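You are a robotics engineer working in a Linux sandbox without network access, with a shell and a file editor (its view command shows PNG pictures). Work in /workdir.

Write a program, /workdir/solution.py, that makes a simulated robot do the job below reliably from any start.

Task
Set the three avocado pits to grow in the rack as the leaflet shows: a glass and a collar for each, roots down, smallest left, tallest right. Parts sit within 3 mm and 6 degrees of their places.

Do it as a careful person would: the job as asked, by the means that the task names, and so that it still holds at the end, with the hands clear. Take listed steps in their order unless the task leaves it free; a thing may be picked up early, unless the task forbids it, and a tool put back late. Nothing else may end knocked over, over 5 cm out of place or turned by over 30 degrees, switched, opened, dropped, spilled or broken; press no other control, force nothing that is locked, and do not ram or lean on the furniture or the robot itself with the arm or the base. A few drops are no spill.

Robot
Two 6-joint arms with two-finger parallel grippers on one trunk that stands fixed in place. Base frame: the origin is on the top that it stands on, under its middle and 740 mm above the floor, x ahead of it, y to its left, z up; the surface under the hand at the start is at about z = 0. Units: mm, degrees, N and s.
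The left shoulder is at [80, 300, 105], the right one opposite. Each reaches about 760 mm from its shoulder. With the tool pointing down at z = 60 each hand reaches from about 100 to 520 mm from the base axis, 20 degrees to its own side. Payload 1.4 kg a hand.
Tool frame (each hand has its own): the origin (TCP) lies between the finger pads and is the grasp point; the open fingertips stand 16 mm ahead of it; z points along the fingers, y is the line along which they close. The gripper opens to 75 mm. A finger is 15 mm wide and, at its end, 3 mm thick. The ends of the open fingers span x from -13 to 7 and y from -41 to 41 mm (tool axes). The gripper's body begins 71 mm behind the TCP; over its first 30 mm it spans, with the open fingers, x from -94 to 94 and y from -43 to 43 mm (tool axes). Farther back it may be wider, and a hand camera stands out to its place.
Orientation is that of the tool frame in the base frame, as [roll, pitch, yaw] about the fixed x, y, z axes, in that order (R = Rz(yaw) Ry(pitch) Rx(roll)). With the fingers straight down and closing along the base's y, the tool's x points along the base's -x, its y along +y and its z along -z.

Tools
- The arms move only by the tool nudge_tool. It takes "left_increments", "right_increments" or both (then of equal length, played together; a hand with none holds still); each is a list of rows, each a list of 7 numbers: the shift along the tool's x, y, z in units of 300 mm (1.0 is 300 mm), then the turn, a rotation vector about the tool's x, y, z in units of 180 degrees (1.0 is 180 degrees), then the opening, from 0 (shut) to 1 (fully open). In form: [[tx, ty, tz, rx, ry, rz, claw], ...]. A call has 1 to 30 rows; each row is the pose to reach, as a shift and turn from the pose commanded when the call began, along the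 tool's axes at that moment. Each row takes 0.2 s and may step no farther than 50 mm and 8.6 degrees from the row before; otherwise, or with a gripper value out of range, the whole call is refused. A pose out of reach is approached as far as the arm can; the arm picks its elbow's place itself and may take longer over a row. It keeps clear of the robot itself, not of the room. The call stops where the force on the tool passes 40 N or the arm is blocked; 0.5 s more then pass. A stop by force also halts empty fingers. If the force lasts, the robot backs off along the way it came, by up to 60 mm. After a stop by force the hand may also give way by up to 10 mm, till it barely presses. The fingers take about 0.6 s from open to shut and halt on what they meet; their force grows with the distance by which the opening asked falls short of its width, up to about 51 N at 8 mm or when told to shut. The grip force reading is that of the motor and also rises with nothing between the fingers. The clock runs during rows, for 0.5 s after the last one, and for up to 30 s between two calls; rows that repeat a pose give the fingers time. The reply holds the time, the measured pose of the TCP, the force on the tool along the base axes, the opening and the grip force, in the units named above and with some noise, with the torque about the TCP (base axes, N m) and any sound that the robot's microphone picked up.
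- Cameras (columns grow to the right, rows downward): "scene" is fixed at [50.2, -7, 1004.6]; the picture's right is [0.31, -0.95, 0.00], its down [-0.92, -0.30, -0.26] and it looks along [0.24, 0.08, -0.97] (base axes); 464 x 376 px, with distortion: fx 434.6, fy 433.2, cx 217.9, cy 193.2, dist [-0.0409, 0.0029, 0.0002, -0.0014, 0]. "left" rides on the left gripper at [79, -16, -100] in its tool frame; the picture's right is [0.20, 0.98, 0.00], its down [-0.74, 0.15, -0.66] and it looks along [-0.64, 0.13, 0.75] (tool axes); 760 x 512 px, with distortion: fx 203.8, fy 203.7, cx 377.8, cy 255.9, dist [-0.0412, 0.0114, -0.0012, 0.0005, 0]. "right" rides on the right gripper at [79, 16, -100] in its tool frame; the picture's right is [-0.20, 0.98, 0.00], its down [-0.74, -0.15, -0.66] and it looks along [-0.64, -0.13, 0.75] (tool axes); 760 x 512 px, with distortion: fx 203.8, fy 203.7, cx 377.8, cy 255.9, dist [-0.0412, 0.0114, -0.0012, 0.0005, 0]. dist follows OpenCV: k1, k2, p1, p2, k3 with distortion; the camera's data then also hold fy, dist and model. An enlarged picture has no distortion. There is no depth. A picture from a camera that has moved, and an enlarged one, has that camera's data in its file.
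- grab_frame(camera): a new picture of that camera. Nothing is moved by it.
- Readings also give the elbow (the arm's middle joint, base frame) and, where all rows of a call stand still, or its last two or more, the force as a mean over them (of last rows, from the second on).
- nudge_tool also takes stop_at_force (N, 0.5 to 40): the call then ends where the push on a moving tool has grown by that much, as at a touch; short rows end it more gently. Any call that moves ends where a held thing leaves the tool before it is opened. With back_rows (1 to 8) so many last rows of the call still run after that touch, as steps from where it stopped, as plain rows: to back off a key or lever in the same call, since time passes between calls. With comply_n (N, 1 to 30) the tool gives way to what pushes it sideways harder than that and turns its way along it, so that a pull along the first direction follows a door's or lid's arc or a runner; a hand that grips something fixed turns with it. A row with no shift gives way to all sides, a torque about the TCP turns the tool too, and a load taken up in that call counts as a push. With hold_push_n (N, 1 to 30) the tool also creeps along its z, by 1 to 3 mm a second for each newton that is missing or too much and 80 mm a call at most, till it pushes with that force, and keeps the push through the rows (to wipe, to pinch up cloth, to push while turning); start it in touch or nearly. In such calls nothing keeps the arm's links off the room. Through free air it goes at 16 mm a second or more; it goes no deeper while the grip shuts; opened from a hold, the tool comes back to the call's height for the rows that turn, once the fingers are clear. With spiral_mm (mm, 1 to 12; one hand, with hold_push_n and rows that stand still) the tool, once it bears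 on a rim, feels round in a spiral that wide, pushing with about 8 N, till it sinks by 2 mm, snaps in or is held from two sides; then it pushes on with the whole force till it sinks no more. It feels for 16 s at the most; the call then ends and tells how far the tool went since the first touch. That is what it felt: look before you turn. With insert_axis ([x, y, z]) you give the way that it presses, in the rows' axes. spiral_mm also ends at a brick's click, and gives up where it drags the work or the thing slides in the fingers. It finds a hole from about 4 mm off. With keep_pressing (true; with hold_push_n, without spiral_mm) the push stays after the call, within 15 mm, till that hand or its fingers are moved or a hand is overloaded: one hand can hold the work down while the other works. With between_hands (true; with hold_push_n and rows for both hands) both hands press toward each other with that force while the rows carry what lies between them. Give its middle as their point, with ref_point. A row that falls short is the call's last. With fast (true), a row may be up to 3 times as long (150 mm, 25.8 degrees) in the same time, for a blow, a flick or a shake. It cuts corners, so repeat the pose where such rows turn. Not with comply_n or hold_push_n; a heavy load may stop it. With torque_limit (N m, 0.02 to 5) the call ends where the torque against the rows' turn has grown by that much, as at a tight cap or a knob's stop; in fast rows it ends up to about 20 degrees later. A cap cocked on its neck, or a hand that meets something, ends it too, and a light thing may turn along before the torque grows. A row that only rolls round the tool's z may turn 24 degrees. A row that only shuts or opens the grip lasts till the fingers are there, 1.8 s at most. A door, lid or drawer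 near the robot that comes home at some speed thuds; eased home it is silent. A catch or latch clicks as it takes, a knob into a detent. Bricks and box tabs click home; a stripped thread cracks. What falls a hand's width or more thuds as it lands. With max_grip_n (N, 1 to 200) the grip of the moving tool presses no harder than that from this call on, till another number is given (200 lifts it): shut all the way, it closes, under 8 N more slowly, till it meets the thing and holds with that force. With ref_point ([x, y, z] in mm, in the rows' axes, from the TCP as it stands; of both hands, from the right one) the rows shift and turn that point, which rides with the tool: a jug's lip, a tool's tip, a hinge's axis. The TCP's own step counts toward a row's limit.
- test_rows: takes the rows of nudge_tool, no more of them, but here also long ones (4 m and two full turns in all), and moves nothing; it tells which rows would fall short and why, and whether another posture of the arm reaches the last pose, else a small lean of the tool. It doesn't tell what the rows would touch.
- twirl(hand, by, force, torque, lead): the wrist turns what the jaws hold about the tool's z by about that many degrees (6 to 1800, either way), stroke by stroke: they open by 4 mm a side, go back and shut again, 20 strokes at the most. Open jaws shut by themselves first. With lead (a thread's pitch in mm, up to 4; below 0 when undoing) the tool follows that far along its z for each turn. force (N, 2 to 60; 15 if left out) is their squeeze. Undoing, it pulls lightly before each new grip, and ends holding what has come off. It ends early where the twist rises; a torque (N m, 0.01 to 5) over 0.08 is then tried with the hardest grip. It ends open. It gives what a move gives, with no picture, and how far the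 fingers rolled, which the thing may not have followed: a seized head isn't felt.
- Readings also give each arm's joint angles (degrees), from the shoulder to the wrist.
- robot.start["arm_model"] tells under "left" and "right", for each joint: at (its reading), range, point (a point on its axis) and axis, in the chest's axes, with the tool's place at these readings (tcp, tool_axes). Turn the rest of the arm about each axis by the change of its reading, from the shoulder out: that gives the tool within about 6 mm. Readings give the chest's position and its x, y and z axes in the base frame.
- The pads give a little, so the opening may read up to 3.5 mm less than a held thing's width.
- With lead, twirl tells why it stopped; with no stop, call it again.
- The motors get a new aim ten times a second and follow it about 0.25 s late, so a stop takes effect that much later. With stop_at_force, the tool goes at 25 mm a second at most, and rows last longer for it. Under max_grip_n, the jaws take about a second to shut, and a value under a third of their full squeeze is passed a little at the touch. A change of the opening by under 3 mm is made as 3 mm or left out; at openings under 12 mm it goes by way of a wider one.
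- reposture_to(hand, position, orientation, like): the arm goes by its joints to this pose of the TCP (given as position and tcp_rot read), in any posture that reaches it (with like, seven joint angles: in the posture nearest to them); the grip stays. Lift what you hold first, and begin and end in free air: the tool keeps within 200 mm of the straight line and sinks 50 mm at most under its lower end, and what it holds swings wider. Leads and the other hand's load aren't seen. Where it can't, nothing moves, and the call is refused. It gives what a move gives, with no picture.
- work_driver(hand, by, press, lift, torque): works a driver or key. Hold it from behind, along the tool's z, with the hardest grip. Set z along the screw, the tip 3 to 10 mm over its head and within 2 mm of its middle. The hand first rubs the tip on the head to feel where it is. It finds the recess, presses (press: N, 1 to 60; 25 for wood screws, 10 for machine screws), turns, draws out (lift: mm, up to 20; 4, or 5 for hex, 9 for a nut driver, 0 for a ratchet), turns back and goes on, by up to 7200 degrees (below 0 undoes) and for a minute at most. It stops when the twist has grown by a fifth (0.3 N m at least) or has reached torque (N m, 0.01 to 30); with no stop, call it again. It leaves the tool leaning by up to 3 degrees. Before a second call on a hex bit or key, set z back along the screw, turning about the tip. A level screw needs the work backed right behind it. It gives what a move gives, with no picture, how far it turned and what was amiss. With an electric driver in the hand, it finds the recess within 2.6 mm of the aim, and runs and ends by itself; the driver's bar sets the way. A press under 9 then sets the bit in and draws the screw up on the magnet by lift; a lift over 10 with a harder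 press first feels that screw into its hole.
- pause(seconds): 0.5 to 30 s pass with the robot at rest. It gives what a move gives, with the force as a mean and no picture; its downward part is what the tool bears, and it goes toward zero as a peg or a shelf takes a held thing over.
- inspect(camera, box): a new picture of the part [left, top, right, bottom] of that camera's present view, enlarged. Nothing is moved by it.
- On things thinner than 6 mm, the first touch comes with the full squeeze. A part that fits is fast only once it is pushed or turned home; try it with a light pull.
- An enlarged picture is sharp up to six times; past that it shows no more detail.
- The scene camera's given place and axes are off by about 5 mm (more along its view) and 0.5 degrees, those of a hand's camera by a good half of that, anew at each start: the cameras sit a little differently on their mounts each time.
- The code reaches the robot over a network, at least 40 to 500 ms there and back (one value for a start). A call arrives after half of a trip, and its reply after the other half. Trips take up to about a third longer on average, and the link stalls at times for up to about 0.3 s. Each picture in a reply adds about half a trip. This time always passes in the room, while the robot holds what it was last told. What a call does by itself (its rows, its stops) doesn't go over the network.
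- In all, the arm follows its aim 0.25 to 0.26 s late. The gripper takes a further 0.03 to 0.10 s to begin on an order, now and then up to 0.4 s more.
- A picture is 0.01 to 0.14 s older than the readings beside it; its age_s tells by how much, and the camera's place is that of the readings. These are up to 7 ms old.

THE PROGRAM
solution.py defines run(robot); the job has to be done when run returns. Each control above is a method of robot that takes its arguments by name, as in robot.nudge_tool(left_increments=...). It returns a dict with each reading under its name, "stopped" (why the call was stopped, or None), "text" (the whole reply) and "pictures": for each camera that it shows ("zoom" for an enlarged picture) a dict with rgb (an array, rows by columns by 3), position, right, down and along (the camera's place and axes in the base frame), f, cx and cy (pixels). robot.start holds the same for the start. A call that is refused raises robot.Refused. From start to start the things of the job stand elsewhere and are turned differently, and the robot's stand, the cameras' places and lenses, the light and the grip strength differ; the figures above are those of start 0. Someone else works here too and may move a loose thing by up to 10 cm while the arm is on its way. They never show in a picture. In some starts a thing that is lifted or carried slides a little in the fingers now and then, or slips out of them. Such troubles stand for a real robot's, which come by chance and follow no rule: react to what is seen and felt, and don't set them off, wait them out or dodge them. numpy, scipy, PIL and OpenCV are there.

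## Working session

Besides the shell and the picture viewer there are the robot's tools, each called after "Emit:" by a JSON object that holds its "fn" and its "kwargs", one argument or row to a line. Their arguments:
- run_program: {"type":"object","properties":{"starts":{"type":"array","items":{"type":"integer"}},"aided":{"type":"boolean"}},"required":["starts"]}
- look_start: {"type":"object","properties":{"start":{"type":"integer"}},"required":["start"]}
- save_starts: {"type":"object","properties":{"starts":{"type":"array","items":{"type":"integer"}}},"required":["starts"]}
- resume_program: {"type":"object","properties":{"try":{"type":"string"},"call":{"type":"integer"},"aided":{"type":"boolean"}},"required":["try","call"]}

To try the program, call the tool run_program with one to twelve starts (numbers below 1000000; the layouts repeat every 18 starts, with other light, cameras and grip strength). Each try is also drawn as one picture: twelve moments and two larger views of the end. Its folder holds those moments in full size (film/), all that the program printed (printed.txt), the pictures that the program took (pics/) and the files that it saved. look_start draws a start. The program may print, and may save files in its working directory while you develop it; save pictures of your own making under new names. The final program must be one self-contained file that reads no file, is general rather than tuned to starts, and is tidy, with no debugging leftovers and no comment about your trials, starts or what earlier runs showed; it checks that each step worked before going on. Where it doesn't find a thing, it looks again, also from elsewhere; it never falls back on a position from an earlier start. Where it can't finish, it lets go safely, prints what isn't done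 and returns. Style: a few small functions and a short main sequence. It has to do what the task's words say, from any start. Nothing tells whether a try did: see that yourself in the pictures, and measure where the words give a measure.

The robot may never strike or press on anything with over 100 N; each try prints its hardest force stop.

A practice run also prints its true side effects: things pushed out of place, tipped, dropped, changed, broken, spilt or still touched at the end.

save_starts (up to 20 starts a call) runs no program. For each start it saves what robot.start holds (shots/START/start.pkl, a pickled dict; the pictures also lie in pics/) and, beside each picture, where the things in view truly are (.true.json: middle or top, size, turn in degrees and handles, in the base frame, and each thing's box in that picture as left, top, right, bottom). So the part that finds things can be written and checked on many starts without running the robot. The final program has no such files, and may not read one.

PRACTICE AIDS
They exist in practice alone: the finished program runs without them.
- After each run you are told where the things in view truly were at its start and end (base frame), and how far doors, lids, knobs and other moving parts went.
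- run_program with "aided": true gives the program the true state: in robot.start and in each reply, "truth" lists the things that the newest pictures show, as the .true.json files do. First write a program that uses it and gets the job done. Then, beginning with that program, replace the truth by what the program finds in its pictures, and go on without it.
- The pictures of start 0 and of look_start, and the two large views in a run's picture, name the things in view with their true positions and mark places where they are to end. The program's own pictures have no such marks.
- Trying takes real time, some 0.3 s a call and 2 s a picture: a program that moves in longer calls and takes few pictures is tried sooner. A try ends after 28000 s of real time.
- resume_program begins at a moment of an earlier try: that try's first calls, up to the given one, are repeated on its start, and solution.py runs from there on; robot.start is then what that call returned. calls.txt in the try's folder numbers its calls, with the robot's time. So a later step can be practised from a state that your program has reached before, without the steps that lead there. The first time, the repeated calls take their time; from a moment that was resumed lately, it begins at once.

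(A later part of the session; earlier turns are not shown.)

```bash
cd /workdir && cat src/30_arm.py src/40_pic.py
```

```text
# ------------------------------------------------------------------ the estimate

class Estimate:
    """A Kalman filter on small errors, to which arms and things add blocks."""

    def __init__(self):
        self.errors, self.covariance = np.zeros(0), np.zeros((0, 0))

    def add(self, spread):
        block = np.arange(len(spread)) + len(self.errors)
        self.errors = np.pad(self.errors, (0, len(spread)))
        self.covariance = np.pad(self.covariance, (0, len(spread)))
        self.reset(block, spread)
        return block

    def reset(self, block, spread, kept=0.0):
        """Forget these errors, or all but the kept share of them."""
        self.errors[block] *= kept
        self.covariance[block] *= kept
        self.covariance[:, block] *= kept
        self.loosen(block, np.sqrt(1 - kept ** 2) * np.array(spread))

    def loosen(self, block, spread):
        self.covariance[block, block] += np.square(spread)

    def jacobian(self, pose_function, block):
        """How the pose that the function gives depends on these errors."""
        here, probes = pose_function(), []
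        for index in block:
            self.errors[index] += 0.01
            probes.append(pose_function())
            self.errors[index] -= 0.01
        result = np.zeros((6, len(self.errors)))
        result[:, block] = twist_between(here, np.array(probes)).T / 0.01
        return result

    def spread_of(self, jacobian):
        return jacobian @ self.covariance @ jacobian.T

    def surprise(self, jacobian, offset, noise):
        return offset @ np.linalg.solve(self.spread_of(jacobian) + noise, offset)

    def update(self, pose_function, block, measured, noise):
        """Take in a measurement of the pose that the function gives."""
        before = self.errors
        for _ in range(2):
            jacobian = self.jacobian(pose_function, block)
            offset = twist_between(pose_function(), measured) + jacobian @ (self.errors - before)
            linked = jacobian @ self.covariance
            gain = np.linalg.solve(self.spread_of(jacobian) + noise, linked).T
            self.errors = before + gain @ offset
        self.covariance -= gain @ linked
        self.covariance = (self.covariance + self.covariance.T) / 2


def spread(distance, angle):
    return np.repeat([distance, angle], 3).astype(float)


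def level_spread(distance, angle):
    """The spread of a pose that is free only along the table."""
    return np.array([distance, distance, 0, 0, 0, angle], float)


class Thing:
    """Something rigid that stands in the room, or rides on an arm or a thing."""

    def __init__(self, estimate, name, shape=None):
        self.estimate, self.name, self.shape = estimate, name, shape
        self.block = estimate.add(spread(0, 0))
        self.local = self.carrier = self.last_seen = None
        self.freedom = spread(0, 0)

    @property
    def known(self):
        return self.local is not None and getattr(self.carrier, "known", True)

    def put(self, pose, freedom, carrier=None):
        """Start afresh from this pose; freedom is how far off it may be."""
        self.local = inverse(carrier.pose()) @ pose if carrier else pose
        self.carrier, self.freedom = carrier, freedom
        self.estimate.reset(self.block, freedom)

    def forget(self):
        self.last_seen = self.pose()[:3, 3] * (1, 1, 0)
        self.local = self.carrier = None

    def pose(self):
        origin = shift(self.local[:3, 3])
        error = from_twist(self.estimate.errors[self.block])
        local = origin @ error @ inverse(origin) @ self.local
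        return self.carrier.pose() @ local if self.carrier else local

    def blocks(self):
        return np.r_[self.block, self.carrier.blocks()] if self.carrier else self.block

    def distance(self, points):
        return self.shape.distance(moved(inverse(self.pose()), points))


# --------------------------------------------------------------------- the arms

JOINT_LOW = np.array([-100, -88, 30, -88, 8, -118])
JOINT_HIGH = np.array([120, 118, 172, 88, 172, 118])
UPPER_ARM, FOREARM, WRIST = 264, (-60, 0, 245), 74
WRIST_TO_TOOL = np.array([44, 0, 166.3])
FINGERTIP, FULL_GAP = (7, 0, 16), 75


def link_poses(side, joints):
    """Poses of the six links of an ideal arm on its base; the last is the tool."""
    q = np.moveaxis(joints, -1, 0)
    return list(accumulate([
        turn(Z, -side * q[0]),
        slide(X, 20) @ turn(Y, q[1]),
        slide(Z, UPPER_ARM) @ turn(Y, q[2]),
        shift(FOREARM) @ turn(Y, q[3]),
        slide(Z, WRIST) @ turn(X, side * (90 - q[4])),
        turn(Z, -side * q[5]) @ shift(WRIST_TO_TOOL)], np.matmul))


def joints_for(side, tool):
    """Joint angles of an ideal arm for a tool pose on its base; nan out of reach."""
    x, y, z = np.moveaxis(moved(tool, [-WRIST_TO_TOOL])[..., 0, :], -1, 0)
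    swing = np.arctan2(y, x)
    axes = turn(Z, -np.degrees(swing)) @ tool
    pitch = np.arctan2(axes[..., X, Z], axes[..., Z, Z]) % (2 * np.pi)
    yaw = np.arcsin(np.clip(axes[..., Y, Z], -1, 1))
    roll = np.arctan2(axes[..., Y, X], axes[..., Y, Y])
    out, up = np.hypot(x, y) - 20 - WRIST * np.sin(pitch), z - WRIST * np.cos(pitch)
    forearm = length(np.array(FOREARM))
    cosine = (out ** 2 + up ** 2 - UPPER_ARM ** 2 - forearm ** 2) / (2 * UPPER_ARM * forearm)
    bend = np.arccos(np.where(np.abs(cosine) < 1, cosine, np.nan))
    shoulder = np.arctan2(out, up) - np.arctan2(forearm * np.sin(bend),
                                                UPPER_ARM + forearm * np.cos(bend))
    elbow = bend - np.arctan2(FOREARM[X], FOREARM[Z])
    return np.degrees(np.stack([-side * swing, shoulder, elbow, pitch - shoulder - elbow,
                                np.pi / 2 + side * yaw, -side * roll], -1))


def gravity_torques(joints):
    """Roughly what the arm's own weight asks of each joint, in N m."""
    q = np.radians(np.moveaxis(joints, -1, 0))
    pitch = q[1] + q[2] + q[3]
    wrist = (1 + 0.5 * np.sin(q[4])) * np.sin(pitch) - 0.2 * np.cos(pitch)
    elbow = wrist + 5 * np.sin(q[1] + q[2] - 0.24)
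    return np.stack([0 * wrist, elbow + 8 * np.sin(q[1]), elbow, wrist,
                     -0.5 * np.cos(pitch) * np.cos(q[4]), 0 * wrist], -1)


def joint_margin(joints):
    """Degrees to a joint limit, or till the wrist is over the shoulder; negative beyond."""
    margin = np.minimum(joints - JOINT_LOW, JOINT_HIGH - joints).min(-1)
    wrist_ahead = link_poses(0, joints)[4][..., X, 3]
    return np.nan_to_num(np.minimum(margin, (wrist_ahead - 50) / 3), nan=-99)


def hand_balls(side, gap):
    """Spheres that fill the fingers, the gripper and its camera, in the tool frame."""
    sections = [(14.5, -6, 1.6, 3), (9, -9, 2.2, 3), (2, -14, 3.2, 3), (-7, -20, 4.5, 3),
                (-18, -30, 6.5, 3), (-32, -50, 8.5, 4), (-52, -96, 11, 5)]
    balls = [ball_row((7.5 - size, sign * (gap / 2 + size), z),
                      (back + size, sign * (gap / 2 + size), z), size, count)
             for (z, back, size, count), sign in product(sections, (-1, 1))]
    balls += [ball_row((x, -34, -68), (x, 34, -68), 12, 4) for x in (-4, -44, -84)]
    balls += [ball_row((-44, 0, -100), (-44, 0, -168), 31, 3),
              ball_row((0, -3 * side, -117), (54, -12 * side, -109), 6, 5),
              [(-82, 0, -92, 19), (81, -16 * side, -103, 19)]]
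    return np.vstack(balls)


LINK_BALLS = [
    ball_row((0, 0, -60), (10, 0, 0), 48, 2),
    ball_row((0, 0, 70), (0, 0, 210), 38, 4),
    np.vstack([[(-15, 0, 5, 58), (-64, -24, 42, 34), (-64, 24, 42, 34)],
               ball_row((-60, 0, 90), (-60, 0, 245), 36, 6)]),
    ball_row((-62, 0, 15), (-62, 0, 72), 36, 2),
    np.zeros((0, 4))]


class Arm:
    """One arm: its readings, and the errors found in them."""

    PLAY = spread(0.45, 0.15)

    def __init__(self, estimate, name, start):
        self.estimate, self.name = estimate, name
        self.side = 1 if name == "left" else -1
        self.foot = shift(np.add(start["chest position"], (60, 300 * self.side, 0)))
        self.foot_errors = estimate.add(spread(3, 0.6))
        self.offsets = estimate.add([1, 1, 1, 2, 1.5, 2])
        self.sag = estimate.add([0, 0.08, 0.1, 0.5, 0.5, 0])
        self.gains = estimate.add([0.003] * 6)
        self.play = estimate.add(self.PLAY)
        self.held, self.gap = None, FULL_GAP
        self.joints = np.zeros(6)
        self.read(start)
        self.camera = Camera(estimate, name, start, self)

    def read(self, reply):
        reading = shift(reply[self.name + "_position"])
        angles = reply[self.name + "_tcp_rot"]
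        reading[:3, :3] = Rotation.from_euler("xyz", angles, degrees=True).as_matrix()
        joints = joints_for(self.side, inverse(self.foot) @ reading)
        kept = np.exp(-length(joints - self.joints) / 40)
        self.estimate.reset(self.play, self.PLAY, kept)
        if self.held:
            self.estimate.loosen(self.held.block, np.sqrt(1 - kept) * spread(0.5, 1.5))
        self.reading, self.joints = reading, joints
        self.felt_gap = reply[self.name + "_finger_gap"]
        self.force = np.array(reply[self.name + "_contact_force"])

    def reading_at(self, joints):
        return self.foot @ link_poses(self.side, joints)[-1]

    def joint_errors(self, joints):
        errors = self.estimate.errors
        return (errors[self.offsets] + errors[self.sag] * gravity_torques(joints)
                + errors[self.gains] * joints)

    def true_foot(self):
        return self.foot @ from_twist(self.estimate.errors[self.foot_errors])

    def links(self, joints):
        """Where the links truly are at these joint readings."""
        foot = self.true_foot()
        poses = [foot @ link for link in link_poses(self.side, joints + self.joint_errors(joints))]
        poses[-1] = poses[-1] @ from_twist(self.estimate.errors[self.play])
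        return poses

    def solve(self, tool):
        """The joint readings at which the tool truly has this pose."""
        play = from_twist(self.estimate.errors[self.play])
        ideal = joints_for(self.side, inverse(self.true_foot()) @ tool @ inverse(play))
        return ideal - self.joint_errors(ideal - self.joint_errors(ideal))

    def pose(self):
        return self.links(self.joints)[-1]

    def blocks(self):
        return np.r_[self.foot_errors, self.offsets, self.sag, self.gains, self.play]

    def balls(self, joints, gap):
        """Centres and radii of the spheres that fill the arm in the room."""
        groups = LINK_BALLS + [hand_balls(self.side, gap)]
        centres = [moved(link, group[:, :3]) for link, group in zip(self.links(joints), groups)]
        return np.concatenate(centres, -2), np.vstack(groups)[:, 3]


# --------------------------------------------------------------------- pictures

def given_pose(data):
    pose = shift(data["position"])
    axes = np.array([data["right"], data["down"], data["along"]]).T
    pose[:3, :3] = Rotation.from_matrix(axes).as_matrix()
    return pose


def grey_balance(rgb):
    """Channel gains that make the commonest bright colour, the table's, grey."""
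    pixels = cv2.blur(rgb.astype(np.float32), (5, 5))[::4, ::4].reshape(-1, 3) + 1
    pixels = pixels[(pixels.min(1) >= np.median(pixels.min(1))) & (pixels.max(1) < 250)]
    return 1 / np.median(pixels / pixels.mean(1, keepdims=True), axis=0)


def chroma(rgb):
    return -np.diff(rgb, axis=-1) / (rgb.sum(-1, keepdims=True) + 20)


class Picture:
    """A picture in balanced colours, with the lens of the camera that took it."""

    def __init__(self, data, camera):
        self.camera, self.pose = camera, camera.pose()
        self.rgb = (data["rgb"] * camera.balance).astype(np.float32)
        self.grain = np.median(np.abs(np.diff(self.rgb[::3, ::2], axis=1))) * 0.8 + 0.3
        self.size = np.array(self.rgb.shape[1::-1])
        self.focal = np.array([data["f"], data.get("fy", data["f"])])
        self.centre = np.array([data["cx"], data["cy"]])
        self.distortion = data.get("dist", np.zeros(5))
        self.arm_balls = []

    def project(self, points):
        """Pixels of points that are given in the camera's frame."""
        slopes = np.clip(points[..., :2] / np.maximum(points[..., 2:], 1e-3), -4, 4)
        x, y = np.moveaxis(slopes, -1, 0)
        k1, k2, p1, p2, k3 = self.distortion
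        r2 = x * x + y * y
        radial = 1 + r2 * (k1 + r2 * (k2 + r2 * k3))
        bent = [x * radial + 2 * p1 * x * y + p2 * (r2 + 2 * x * x),
                y * radial + 2 * p2 * x * y + p1 * (r2 + 2 * y * y)]
        return np.stack(bent, -1) * self.focal + self.centre

    def contains(self, pixels, border=3):
        return ((pixels >= border) & (pixels < self.size - border)).all(-1)

    def sample(self, pixels):
        grid = pixels.astype(np.float32)
        return cv2.remap(self.rgb, grid, None, cv2.INTER_LINEAR, borderMode=cv2.BORDER_REPLICATE)


class Camera(Thing):
    """A camera that sits a little off its given place, in the room or on an arm."""

    def __init__(self, estimate, name, start, arm=None):
        super().__init__(estimate, name)
        data = start["pictures"][name]
        self.put(given_pose(data), spread(2.5, 0.3) if arm else spread(8, 0.5), arm)
        self.balance = grey_balance(data["rgb"])
        self.view = Picture(data, self)


def ray_hits(distance, starts, directions, lengths):
    """Which of these rays enter the shape that has this distance function."""
    travelled, hit = np.full(len(starts), 1.5), np.zeros(len(starts), bool)
    for _ in range(22):
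        free = distance(starts + directions * np.minimum(travelled, lengths)[:, None])
        hit |= free < -0.7
        travelled += np.maximum(free, 0) + 1.5
    return hit


def visible_edges(shape, seen_pose, picture, hidden):
    """The edges of a shape that show at this pose in the camera's frame."""
    edges = shape.edges
    to_eye = inverse(seen_pose)[:3, 3] - edges.points
    facing = np.einsum("nki,ni->nk", edges.normals, to_eye) > 0
    outline = facing[:, 0] != facing[:, 1]
    chosen = np.flatnonzero(outline | (edges.creases & facing[:, 0]))
    seen = moved(seen_pose, edges.points[chosen])
    rays = to_eye[chosen]
    covered, backed = hidden(seen)
    if shape.colour == GLASS:
        backed = np.zeros(len(seen), bool)
    else:
        inner = ray_hits(shape.distance, edges.points[chosen], -unit(rays), 300) | ~outline[chosen]
        covered |= ray_hits(shape.distance, edges.points[chosen], unit(rays), length(rays))
        covered |= inner & ~edges.creases[chosen]
        backed |= inner
    keep = np.flatnonzero(picture.contains(picture.project(seen)) & ~covered)
    spots = np.rint(unit(seen[keep]) * length(seen_pose[:3, 3]) / 2)
    keep = keep[np.unique(spots, axis=0, return_index=True)[1]]
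    return Edges(*(column[chosen[keep]] for column in edges[:4]), backed[keep])


def edge_lines(picture, edges, seen_pose):
    """Pixels of the edges, their outward normals, and their motion with the pose."""
    def pixels_at(points, pose=seen_pose):
        return picture.project(moved(pose, points))
    pixels = pixels_at(edges.points)
    normals = unit(pixels_at(edges.points + 0.1 * edges.tangents) - pixels)[:, ::-1] * (1, -1)
    outward = pixels_at(edges.points + 0.1 * edges.normals.sum(1)) - pixels
    normals *= np.where((outward * normals).sum(1) < 0, -1, 1)[:, None]
    probes = pixels_at(edges.points, seen_pose @ from_twist(0.01 * np.eye(6)))
    return pixels, normals, ((probes - pixels) * normals).sum(-1).T / 0.01


def passes(ratio):
    """A soft test of whether a ratio is over one."""
    return 1 - 1 / (1 + np.maximum(ratio, 0) ** 4)


def edge_evidence(picture, edges, pixels, normals, reach):
    """Offsets along each normal, and how much each looks like that edge."""
    pitch = max(0.5, reach / 60)
    offsets = np.arange(-reach - 3, reach + 3.1, pitch)
    lines = pixels[:, None] + normals[:, None] * offsets[:, None]
    along = normals[:, None, ::-1] * (1, -1)
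    rgb = np.mean([picture.sample(lines + along * k) for k in range(-3, 4)], 0)
    rgb = ndimage.gaussian_filter1d(rgb, 0.6 / pitch, 1, mode="nearest")
    slope = length(np.gradient(rgb, pitch, axis=1))
    span = max(1, round(2.5 / pitch))
    steepest = ndimage.maximum_filter1d(slope, 2 * span + 1, 1)
    sharp = passes(steepest / (picture.grain + 0.012 * rgb.mean(-1)))
    peak = (slope / (steepest + 1e-9)) ** 4
    peak /= ndimage.convolve1d(peak, np.ones(2 * span + 1), 1) + 1e-9
    strangeness = length(chroma(rgb) - edges.colours[:, None, :2])
    strangeness = ndimage.uniform_filter1d(strangeness, span, 1)
    inside, outside = np.roll(strangeness, span, 1), np.roll(strangeness, -span, 1)
    tolerance, least_step = edges.colours[:, 2:3], edges.colours[:, 3:4]
    stepped = np.where(edges.creases[:, None], 0.7, passes((outside - inside) / least_step))
    evidence = peak * sharp * stepped * (inside < tolerance)
    return offsets[span:-span], evidence[:, span:-span]


def match_edges(evidence, offsets, expected, width):
    """For each edge, the offset near the expected one and the trust in it."""
    window = np.exp(-0.5 * ((offsets[:, None] - offsets) / width) ** 2)
    cells = np.rint(np.interp(expected, offsets, np.arange(len(offsets)))).astype(int)
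    rows = np.arange(len(evidence))
    total = (evidence @ window)[rows, cells] * (np.abs(expected) < offsets[-1]) + 1e-9
    moment = (evidence * offsets @ window)[rows, cells]
    return np.clip(moment / total, offsets[0], offsets[-1]), total / (total + 0.3)


def best_step(evidence, offsets, jacobian, stiffness, offset):
    """The change of pose that meets the most edges, sought from many starts."""
    reach = offsets[-1]
    scatter = np.linalg.inv(stiffness + jacobian.T @ jacobian * 25 / len(jacobian) / reach ** 2)
    steps = TRIALS @ np.linalg.cholesky(scatter).T
    for width in np.maximum(np.geomspace(reach / 5, reach / 16, 8), 1.2):
        found, trust = match_edges(evidence, offsets, steps @ jacobian.T, width)
        weighted = jacobian.T * trust[:, None] / width ** 2
        pull = weighted @ found[..., None] - stiffness @ offset[:, None]
        steps = np.linalg.solve(weighted @ jacobian + stiffness, pull)[..., 0]
    strain = np.einsum("ki,ij,kj->k", steps + offset, stiffness, steps + offset)
    return steps[np.argmax(trust.sum(1) - strain / 2)]


# offset: twist from the expected pose. noise: its covariance. share: how much of
# the outline that should show was found. count: how many pieces that outline has.
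Fit = namedtuple("Fit", "offset noise share count")
NO_FIT = Fit(np.zeros(6), np.eye(6), 0.0, 0)
TRIALS = np.random.default_rng(0).normal(size=(48, 6)) * np.linspace(0, 1.5, 48)[:, None]


def fit_outline(picture, shape, seen_pose, prior, hidden):
    """Pull a shape onto the edges in the picture, from coarse to fine."""
    stiffness, offset = np.linalg.inv(prior), np.zeros(6)
    for scale in (3, 1.8, 0.6, 0):
        pose = seen_pose @ from_twist(offset)
        edges = visible_edges(shape, pose, picture, hidden)
        if len(edges.points) < 25:
            return NO_FIT
        pixels, normals, jacobian = edge_lines(picture, edges, pose)
        doubt = np.sqrt(np.einsum("ni,ij,nj->n", jacobian, prior, jacobian))
        reach = 4 + scale * min(np.percentile(doubt, 80), 50)
        offsets, evidence = edge_evidence(picture, edges, pixels, normals, reach)
        step = best_step(evidence, offsets, jacobian, stiffness, offset)
        offset = twist_between(seen_pose, pose @ from_twist(step))
    per_mm = length(jacobian[:, :3])
    trust = match_edges(evidence, offsets, jacobian @ step, max(1.2, 0.4 * np.median(per_mm)))[1]
    # Neighbouring pieces err together, so that more of them tell little more.
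    variances = (0.3 ** 2 + (0.2 * per_mm) ** 2) * (4 + len(trust) / 25)
    weighted = jacobian.T * trust / variances
    noise = np.linalg.inv(weighted @ jacobian + 1e-4 * np.eye(6))
    if_thicker = noise @ weighted @ (0.3 + 0.2 * per_mm)
    share = np.average(trust > 0.45, weights=np.where(edges.creases, 0.3, 1))
    return Fit(offset, noise + np.outer(if_thicker, if_thicker), share, len(trust))
```

```bash
cd /workdir && cat src/50_cell.py src/60_look.py
```

```text
# --------------------------------------------------------------------- the cell

# grips: tool poses in the part's frame, the best first. width, force: the gap and
# the squeeze when it is held. seat: the height of its place in the rack. depth: how
# far it goes in from where it enters.
Kind = namedtuple("Kind", "name shape grips width force seat depth")


def grips_at(height, leans, contact=(0, 0, 0)):
    """Tool poses that bring a point between the pads to this height on a part's axis."""
    return list(slide(Z, height) @ turn(Y, 180 - np.array(leans)) @ inverse(shift(contact)))


def pit_kind(name, root_end, stem_end, leafy=False):
    spare = grips_at(2, [-90, 105, -75, -105, 120, -60, -120, 135], (0.5, 0, 11))
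    askew = [grip @ turn(Z, angle) for grip in spare[:5] for angle in (-25, 25)]
    grips = grips_at(0.5, [75, 82, 67, 90, 60], (7, 0, 10)) + spare + askew
    return Kind(name, pit_shape(root_end, stem_end, leafy), grips, 36, 15, 129, -4 - root_end)


def kinds_in_order():
    """The kind of part for each step of the leaflet."""
    grips = grips_at(85, [30, 40, 20, 10, 0]) + grips_at(81, [50, 60, 70, 78], (0, 0, 4))
    glass = Kind("glass", glass_shape(), grips, 40, 30, RACK_FLOOR, RACK_TOP - RACK_FLOOR)
    grips = grips_at(18, [16, 24, 8, 0, 32, 40], (-2, 0, 4))
    collar = Kind("collar", collar_shape(), grips, 54, 30, 101, 9)
    return [glass] * 3 + [collar] * 3 + [
        pit_kind("split pit", -44, 25.8), pit_kind("budding pit", -60, 47.8),
        pit_kind("leafy pit", -79, 71.5, leafy=True)]


class Part(Thing):
    def __init__(self, estimate, kind):
        super().__init__(estimate, kind.name, kind.shape)
        self.kind, self.is_pit, self.taken_from = kind, kind.shape.colour == SEED, None


BEARINGS = around(1, 0)[::3]
PATIENCE = 7


class Cell:
    """The robot, and all that is known about the things around it.

    placed: the part for each step that is done. heading: the way along the rack from left
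    to right. extent: for each bearing, how far out the job's things have been seen.
    setbacks: how many there have been since a step was last done.
    """

    def __init__(self, robot):
        self.robot, self.estimate = robot, Estimate()
        self.random = np.random.default_rng(0)
        self.arms = [Arm(self.estimate, name, robot.start) for name in ("left", "right")]
        self.scene = Camera(self.estimate, "scene", robot.start)
        self.rack = Thing(self.estimate, "rack", rack_shape())
        self.leaflet = Thing(self.estimate, "leaflet", leaflet_shape())
        self.parts = [Part(self.estimate, kind) for kind in kinds_in_order()]
        self.placed, self.heading, self.setbacks = {}, None, 0
        self.extent = np.full(len(BEARINGS), -1000.0)

    def other(self, arm):
        return self.arms[arm is self.arms[0]]

    def things(self, but=None):
        return [thing for thing in [self.rack, self.leaflet] + self.parts
                if thing.known and thing is not but]

    def lost(self):
        return [thing for thing in [self.rack] + self.parts if not thing.known]

    def seeking(self):
        return bool(self.lost()) and self.setbacks <= PATIENCE

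    def lose(self, thing):
        for part in self.parts:
            if part.is_pit and part.carrier is thing:
                self.lose(part)
        thing.forget()
        self.placed = {step: part for step, part in self.placed.items() if part is not thing}

    def open_steps(self):
        return [step for step in range(len(self.parts)) if step not in self.placed]

    def place(self, step):
        """Where the part of this step belongs."""
        along = HOLE_PITCH * (step % 3 - 1)
        return self.rack.pose() @ shift((along, 0, self.parts[step].kind.seat))

    def bearer(self, step):
        """What centres the part of this step: a pit's collar, or else the rack."""
        return self.placed.get(step - 3, self.rack) if self.parts[step].is_pit else self.rack


# ----------------------------------------------------------------- keeping clear

LOST_HEIGHT, CLUTTER_HEIGHT, BARE_AROUND, OPEN_AROUND = 130, 50, 45, 180
PARKED = np.array([0, -20, 58, 66, 90, 0])


def trunk_distance(points):
    """Distance to the trunk, and to the room around the plates that the arms stand on."""
    trunk = length(points[..., :2]) - np.where(points[..., Z] < 130, 55, 30)
    return np.minimum(trunk, box_distance(np.abs(points), (60, 300, 0), (36, 100, 32)) - 18)


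def unknown_distance(cell, points):
    """Distance to what may be around the job's area: low clutter, and walls farther off."""
    out = points @ BEARINGS.T
    clutter = np.maximum(points[..., Z] - CLUTTER_HEIGHT, BARE_AROUND + (cell.extent - out).min(-1))
    spanned = np.max([cell.extent] + [BEARINGS @ arm.foot[:3, 3] for arm in cell.arms], 0)
    ahead_and_aside = [0, 4, 12]
    return np.minimum(clutter, OPEN_AROUND + (spanned - out)[..., ahead_and_aside].min(-1))


def room_around(cell, points, but=None):
    return np.min([points[..., Z], trunk_distance(points), unknown_distance(cell, points)]
                  + [thing.distance(points) for thing in cell.things(but)], 0)


def clearances(cell, arm, joints, gap, part=None):
    """Room around each sphere of the arm and its load, at these joint readings.

    With a part given, it is the room for handling that part with the other arm parked.
    A thing that is being sought may stand anywhere.
    """
    centres, radii = arm.balls(joints, gap)
    upper, hand = len(np.vstack(LINK_BALLS[:2])), len(np.vstack(LINK_BALLS))
    if arm.held and not part:
        pose = arm.links(joints)[-1] @ inverse(arm.pose()) @ arm.held.pose()
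        centres = np.concatenate([centres, moved(pose, arm.held.shape.balls[:, :3])], -2)
        radii = np.r_[radii, arm.held.shape.balls[:, 3]]
    other = cell.other(arm)
    apart = ball_distance(centres, *other.balls(PARKED if part else other.joints, FULL_GAP))
    room = np.minimum(room_around(cell, centres, part or arm.held), apart - (40 if part else 15))
    own = ball_distance(centres[..., hand:, :], centres[..., :upper, :], radii[:upper])
    room[..., hand:] = np.minimum(room[..., hand:], own - 15)
    if cell.seeking():
        room[..., upper:] = np.minimum(room[..., upper:], centres[..., upper:, Z] - LOST_HEIGHT)
    return (room - radii)[..., len(LINK_BALLS[0]):]


def subdivided(corners, count):
    return np.vstack([corners[0]] + [np.linspace(start, end, count + 1)[1:]
                                     for start, end in zip(corners, corners[1:])])


def is_clear(cell, arm, corners, distance):
    """Whether a path keeps this distance, or gains it where its ends have less."""
    joints = subdivided(corners, 12)
    if joint_margin(joints).min() < min(2, joint_margin(joints[0])):
        return False
    room = clearances(cell, arm, joints, arm.felt_gap)
    way = np.r_[0, np.cumsum(length(np.diff(joints, axis=0)))][:, None]
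    wanted = np.minimum(room[0] + way / 2, room[-1] + (way[-1] - way) / 2) - 3
    return np.all(room >= np.minimum(wanted, distance))


def route(cell, arm, goal):
    """Corners of a free path to these joint readings: straight, or bent at random."""
    straight = arm.joints + np.outer([0, 0.15, 0.85, 1], goal - arm.joints)
    for distance, size in product((25, 12), np.linspace(0, 40, 300)):
        bends = size * (cell.random.normal(size=6) + 0.4 * cell.random.normal(size=(2, 6)))
        corners = straight + np.pad(bends * (0.5, 1, 1, 1, 0.7, 0.5), ((1, 1), (0, 0)))
        if is_clear(cell, arm, corners, distance):
            return corners
    raise Blocked(f"no free path for the {arm.name} arm")


# ----------------------------------------------------------------------- moving

def send(cell, arm, readings, **options):
    """Move through these tool readings in one call; tells why it stopped early."""
    twists = twist_between(arm.reading, np.array(readings)) / spread(300, 180)
    rows = np.c_[twists, np.full(len(twists), arm.gap / FULL_GAP)].tolist()
    try:
        reply = cell.robot.nudge_tool(**{arm.name + "_increments": rows}, **options)
    except cell.robot.Refused as refusal:
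        raise Setback(f"a move was refused: {refusal}") from refusal
    arm.read(reply)
    return reply["stopped"] or next((key for key in reply if "out of reach" in key), None)


def follow(cell, arm, corners, pace):
    """Move along a path in joint space at about this many mm a row."""
    joints = subdivided(corners, 200)
    readings = arm.reading_at(joints)
    steps = twist_between(readings[:-1], readings[1:])
    rows = np.r_[0, np.cumsum(np.maximum(length(steps[:, :3]) / pace, length(steps[:, 3:]) / 6))]
    marks = np.linspace(0, rows[-1], int(rows[-1]) + 2)[1:]
    chosen = np.r_[np.searchsorted(rows, marks), -1]
    for part in np.array_split(chosen, len(chosen) // 30 + 1):
        stopped = send(cell, arm, readings[part])
        if stopped or length(twist_between(arm.reading, readings[part[-1]])) > 25:
            raise Setback(f"the {arm.name} arm fell short: {stopped}")


def glide(cell, arm, tool, pace=15):
    """Move the tool straight to this pose."""
    start = arm.pose()
    line = start @ from_twist(np.outer(np.linspace(0, 1, 6), twist_between(start, tool)))
    joints = arm.solve(line[1:])
    if joint_margin(joints).min() < -1:
        raise Setback(f"a pose is out of the {arm.name} arm's reach")
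    follow(cell, arm, np.vstack([arm.joints, joints]), pace)


def settle(cell, arm, tool, tolerance, point=(0, 0, 0)):
    """Glide until a point that rides on the tool is this near to where it belongs.

    Each move ends a little at random, so a small tolerance takes many.
    """
    shortfall = np.zeros(3)
    for attempt in range(25):
        if length((moved(arm.pose(), [point]) - moved(tool, [point])) / tolerance)[0] < 1:
            return
        aim = arm.pose() @ from_twist(twist_between(arm.pose(), tool) * (0.7 if attempt else 1))
        glide(cell, arm, aim)
        shortfall += (aim - arm.pose())[:3, 3]
        if length(shortfall) > 10:
            raise Setback(f"something holds the {arm.name} hand up")


def travel(cell, arm, joints):
    follow(cell, arm, route(cell, arm, joints), 30)


def park(cell, arm):
    if length(arm.joints - PARKED) > 5:
        travel(cell, arm, PARKED)


def set_fingers(cell, arm, gap, **options):
    arm.gap = gap
    send(cell, arm, [arm.reading] * 5, **options)


# ---------------------------------------------------------------------- looking

def meets(thing, points, rays):
    pose = thing.pose()
    return ray_hits(thing.shape.distance, moved(inverse(pose), points),
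                    unit(rays) @ pose[:3, :3], length(rays))


def hidden_from(cell, eye, points, but=None, arms=None):
    """Which points an arm or a thing keeps an eye from seeing."""
    rays = eye - points
    hidden = ray_hits(trunk_distance, points, unit(rays), 0.8 * length(rays))
    for thing in cell.things(but):
        if thing.shape.colour != GLASS or but:
            hidden |= meets(thing, points, rays)
    for arm, joints in arms or [(arm, arm.joints) for arm in cell.arms]:
        centres, radii = arm.balls(joints, arm.felt_gap)
        apart = length(centres - eye)
        along = np.clip(unit(-rays) @ (centres - eye).T, 0, length(rays)[:, None])
        misses = length(eye - along[..., None] * unit(rays)[:, None] - centres)
        hidden |= ((misses < 1.15 * radii + 2) & (apart > radii + 25)).any(1)
    return hidden


def hidden_in(cell, camera, but=None):
    """Tests points in a camera's frame: are they hidden, and is a brown thing behind them?"""
    pose = camera.pose()

    def test(seen):
        points, backed = moved(pose, seen), np.zeros(len(seen), bool)
        for thing in cell.things(but):
            if thing.shape.colour in (WOOD, CLAY, SEED):
                backed |= meets(thing, points, 400 * unit(points - pose[:3, 3]))
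        return hidden_from(cell, pose[:3, 3], points, but), backed
    return test


def outline_points(thing):
    return moved(thing.pose(), thing.shape.edges.points[::7])


def close_picture(cell, camera, points, margin):
    """An enlarged picture of these points with so many mm around them, if they show."""
    view, seen = camera.view, moved(inverse(camera.pose()), points)
    seen = seen[view.contains(view.project(seen))]
    if not len(seen):
        return None
    pixels = view.project(seen)
    half = np.ptp(pixels, axis=0) / 2 + margin * view.focal / np.median(seen[:, Z])
    half = view.size * np.clip(np.max(half / view.size), 1 / 12, 1 / 2)
    middle = np.clip((pixels.min(0) + pixels.max(0)) / 2, half, view.size - half)
    box = np.rint(np.r_[middle - half, middle + half]).astype(int).tolist()
    return Picture(cell.robot.inspect(camera=camera.name, box=box)["pictures"]["zoom"], camera)


def observe(cell, picture, thing):
    """Correct the estimate by how a thing shows; tells whether its outline was found.

    The answer is None where too little of the thing is in sight.
    """
    if not picture:
        return None
    camera, estimate = picture.camera, cell.estimate
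    block = np.union1d(camera.blocks(), thing.blocks())

    def seen_pose():
        return inverse(camera.pose()) @ thing.pose()

    hidden = hidden_in(cell, camera, thing)
    jacobian = estimate.jacobian(seen_pose, block)
    expected = 2 * estimate.spread_of(jacobian) + np.diag(spread(1, 0.5) ** 2)
    slack = jacobian[:, thing.block] * thing.freedom
    fit = fit_outline(picture, thing.shape, seen_pose(), expected, hidden)
    for size in (1, 6):
        if fit.count and fit.share < 0.85:
            prior = expected + size * slack @ slack.T
            looser = fit_outline(picture, thing.shape, seen_pose(), prior, hidden)
            fit = looser if looser.share > fit.share + 0.05 + 12 / fit.count else fit
    found = bool(fit.share > (0.78 if thing is cell.rack else 0.62))
    if found:
        measured = seen_pose() @ from_twist(fit.offset)
        noise = fit.noise + np.diag(spread(0.1, 0.1) ** 2)
        if estimate.surprise(jacobian, fit.offset, noise) > 25:
            estimate.loosen(thing.block, thing.freedom / 2)
            if camera.carrier:
                estimate.loosen(camera.carrier.play, 2 * Arm.PLAY)
        noise *= max(1, estimate.surprise(jacobian, fit.offset, noise) / 12)
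        estimate.update(seen_pose, block, measured, noise)
    return found if found or fit.count > 50 else None


def look(cell, camera, things, margin=15):
    """Observe these things in one enlarged picture; tells for each whether it was seen."""
    picture = close_picture(cell, camera, np.vstack([outline_points(t) for t in things]), margin)
    return [observe(cell, picture, thing) for thing in things]


def cameras_of(cell):
    return [arm.camera for arm in cell.arms] + [cell.scene]


def look_all_round(cell, things):
    """Look with every camera; tells for each thing whether most that could saw it."""
    answers = zip(*[look(cell, camera, things) for camera in cameras_of(cell)])
    return [seen.count(True) >= seen.count(False) if set(seen) != {None} else None
            for seen in answers]


def keep_track(cell):
    """Make sure that nothing on the table or on top of the glasses has been moved."""
    tops = [part for step, part in cell.placed.items() if step >= 3 and step + 3 not in cell.placed]
    things = [thing for thing in cell.things(but=cell.leaflet) if not thing.carrier] + tops
    seen = dict(zip(things, look(cell, cell.scene, things)))
    if len(tops) > 1 and all(seen[part] for part in tops):
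        seen[cell.rack] = True
    for thing in things:
        if not seen[thing] and look_all_round(cell, [thing]) == [False]:
            cell.lose(thing)
            raise Setback(f"the {thing.name} isn't where it was")


def go_and_face(cell, arm, points, eye, keep_off=()):
    """Bring an arm's camera near this eye point if it can, with a free sight of these points.

    keep_off lists postures that the other arm is going to take.
    """
    other = cell.other(arm)
    low, high = (-70, -50, 35, -75, 30, -100), (90, 60, 160, 80, 150, 100)
    postures = np.vstack([arm.joints, cell.random.uniform(low, high, (30000, 6))])
    cameras = arm.links(postures)[-1] @ arm.camera.local
    aimed = unit(moved(inverse(cameras), [points.mean(0)])[:, 0]) @ (0, -0.4, 0.92) > 0.95
    postures, eyes = postures[aimed], cameras[aimed, :3, 3]
    room = clearances(cell, arm, postures, arm.felt_gap).min(-1)
    centres, radii = arm.balls(postures, arm.felt_gap)
    for joints in keep_off:
        apart = ball_distance(centres, *other.balls(joints, FULL_GAP)) - radii
        room = np.fmin(room, apart.min(-1) - 20)
    way = length(postures - arm.joints)
    costs = length(eyes - eye) + 0.4 * way + 40 * (way > 0)
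    free = np.flatnonzero((room > 35) & (joint_margin(postures) > 5))
    nearest = sorted(free, key=costs.item)[:40]
    for index in nearest:
        arms = [(arm, postures[index]), (other, other.joints)]
        costs[index] += 600 * hidden_from(cell, eyes[index], points, arms=arms).mean()
    for index in sorted(nearest, key=costs.item)[:4]:
        with suppress(Blocked):
            if way[index]:
                travel(cell, arm, postures[index])
            return
```

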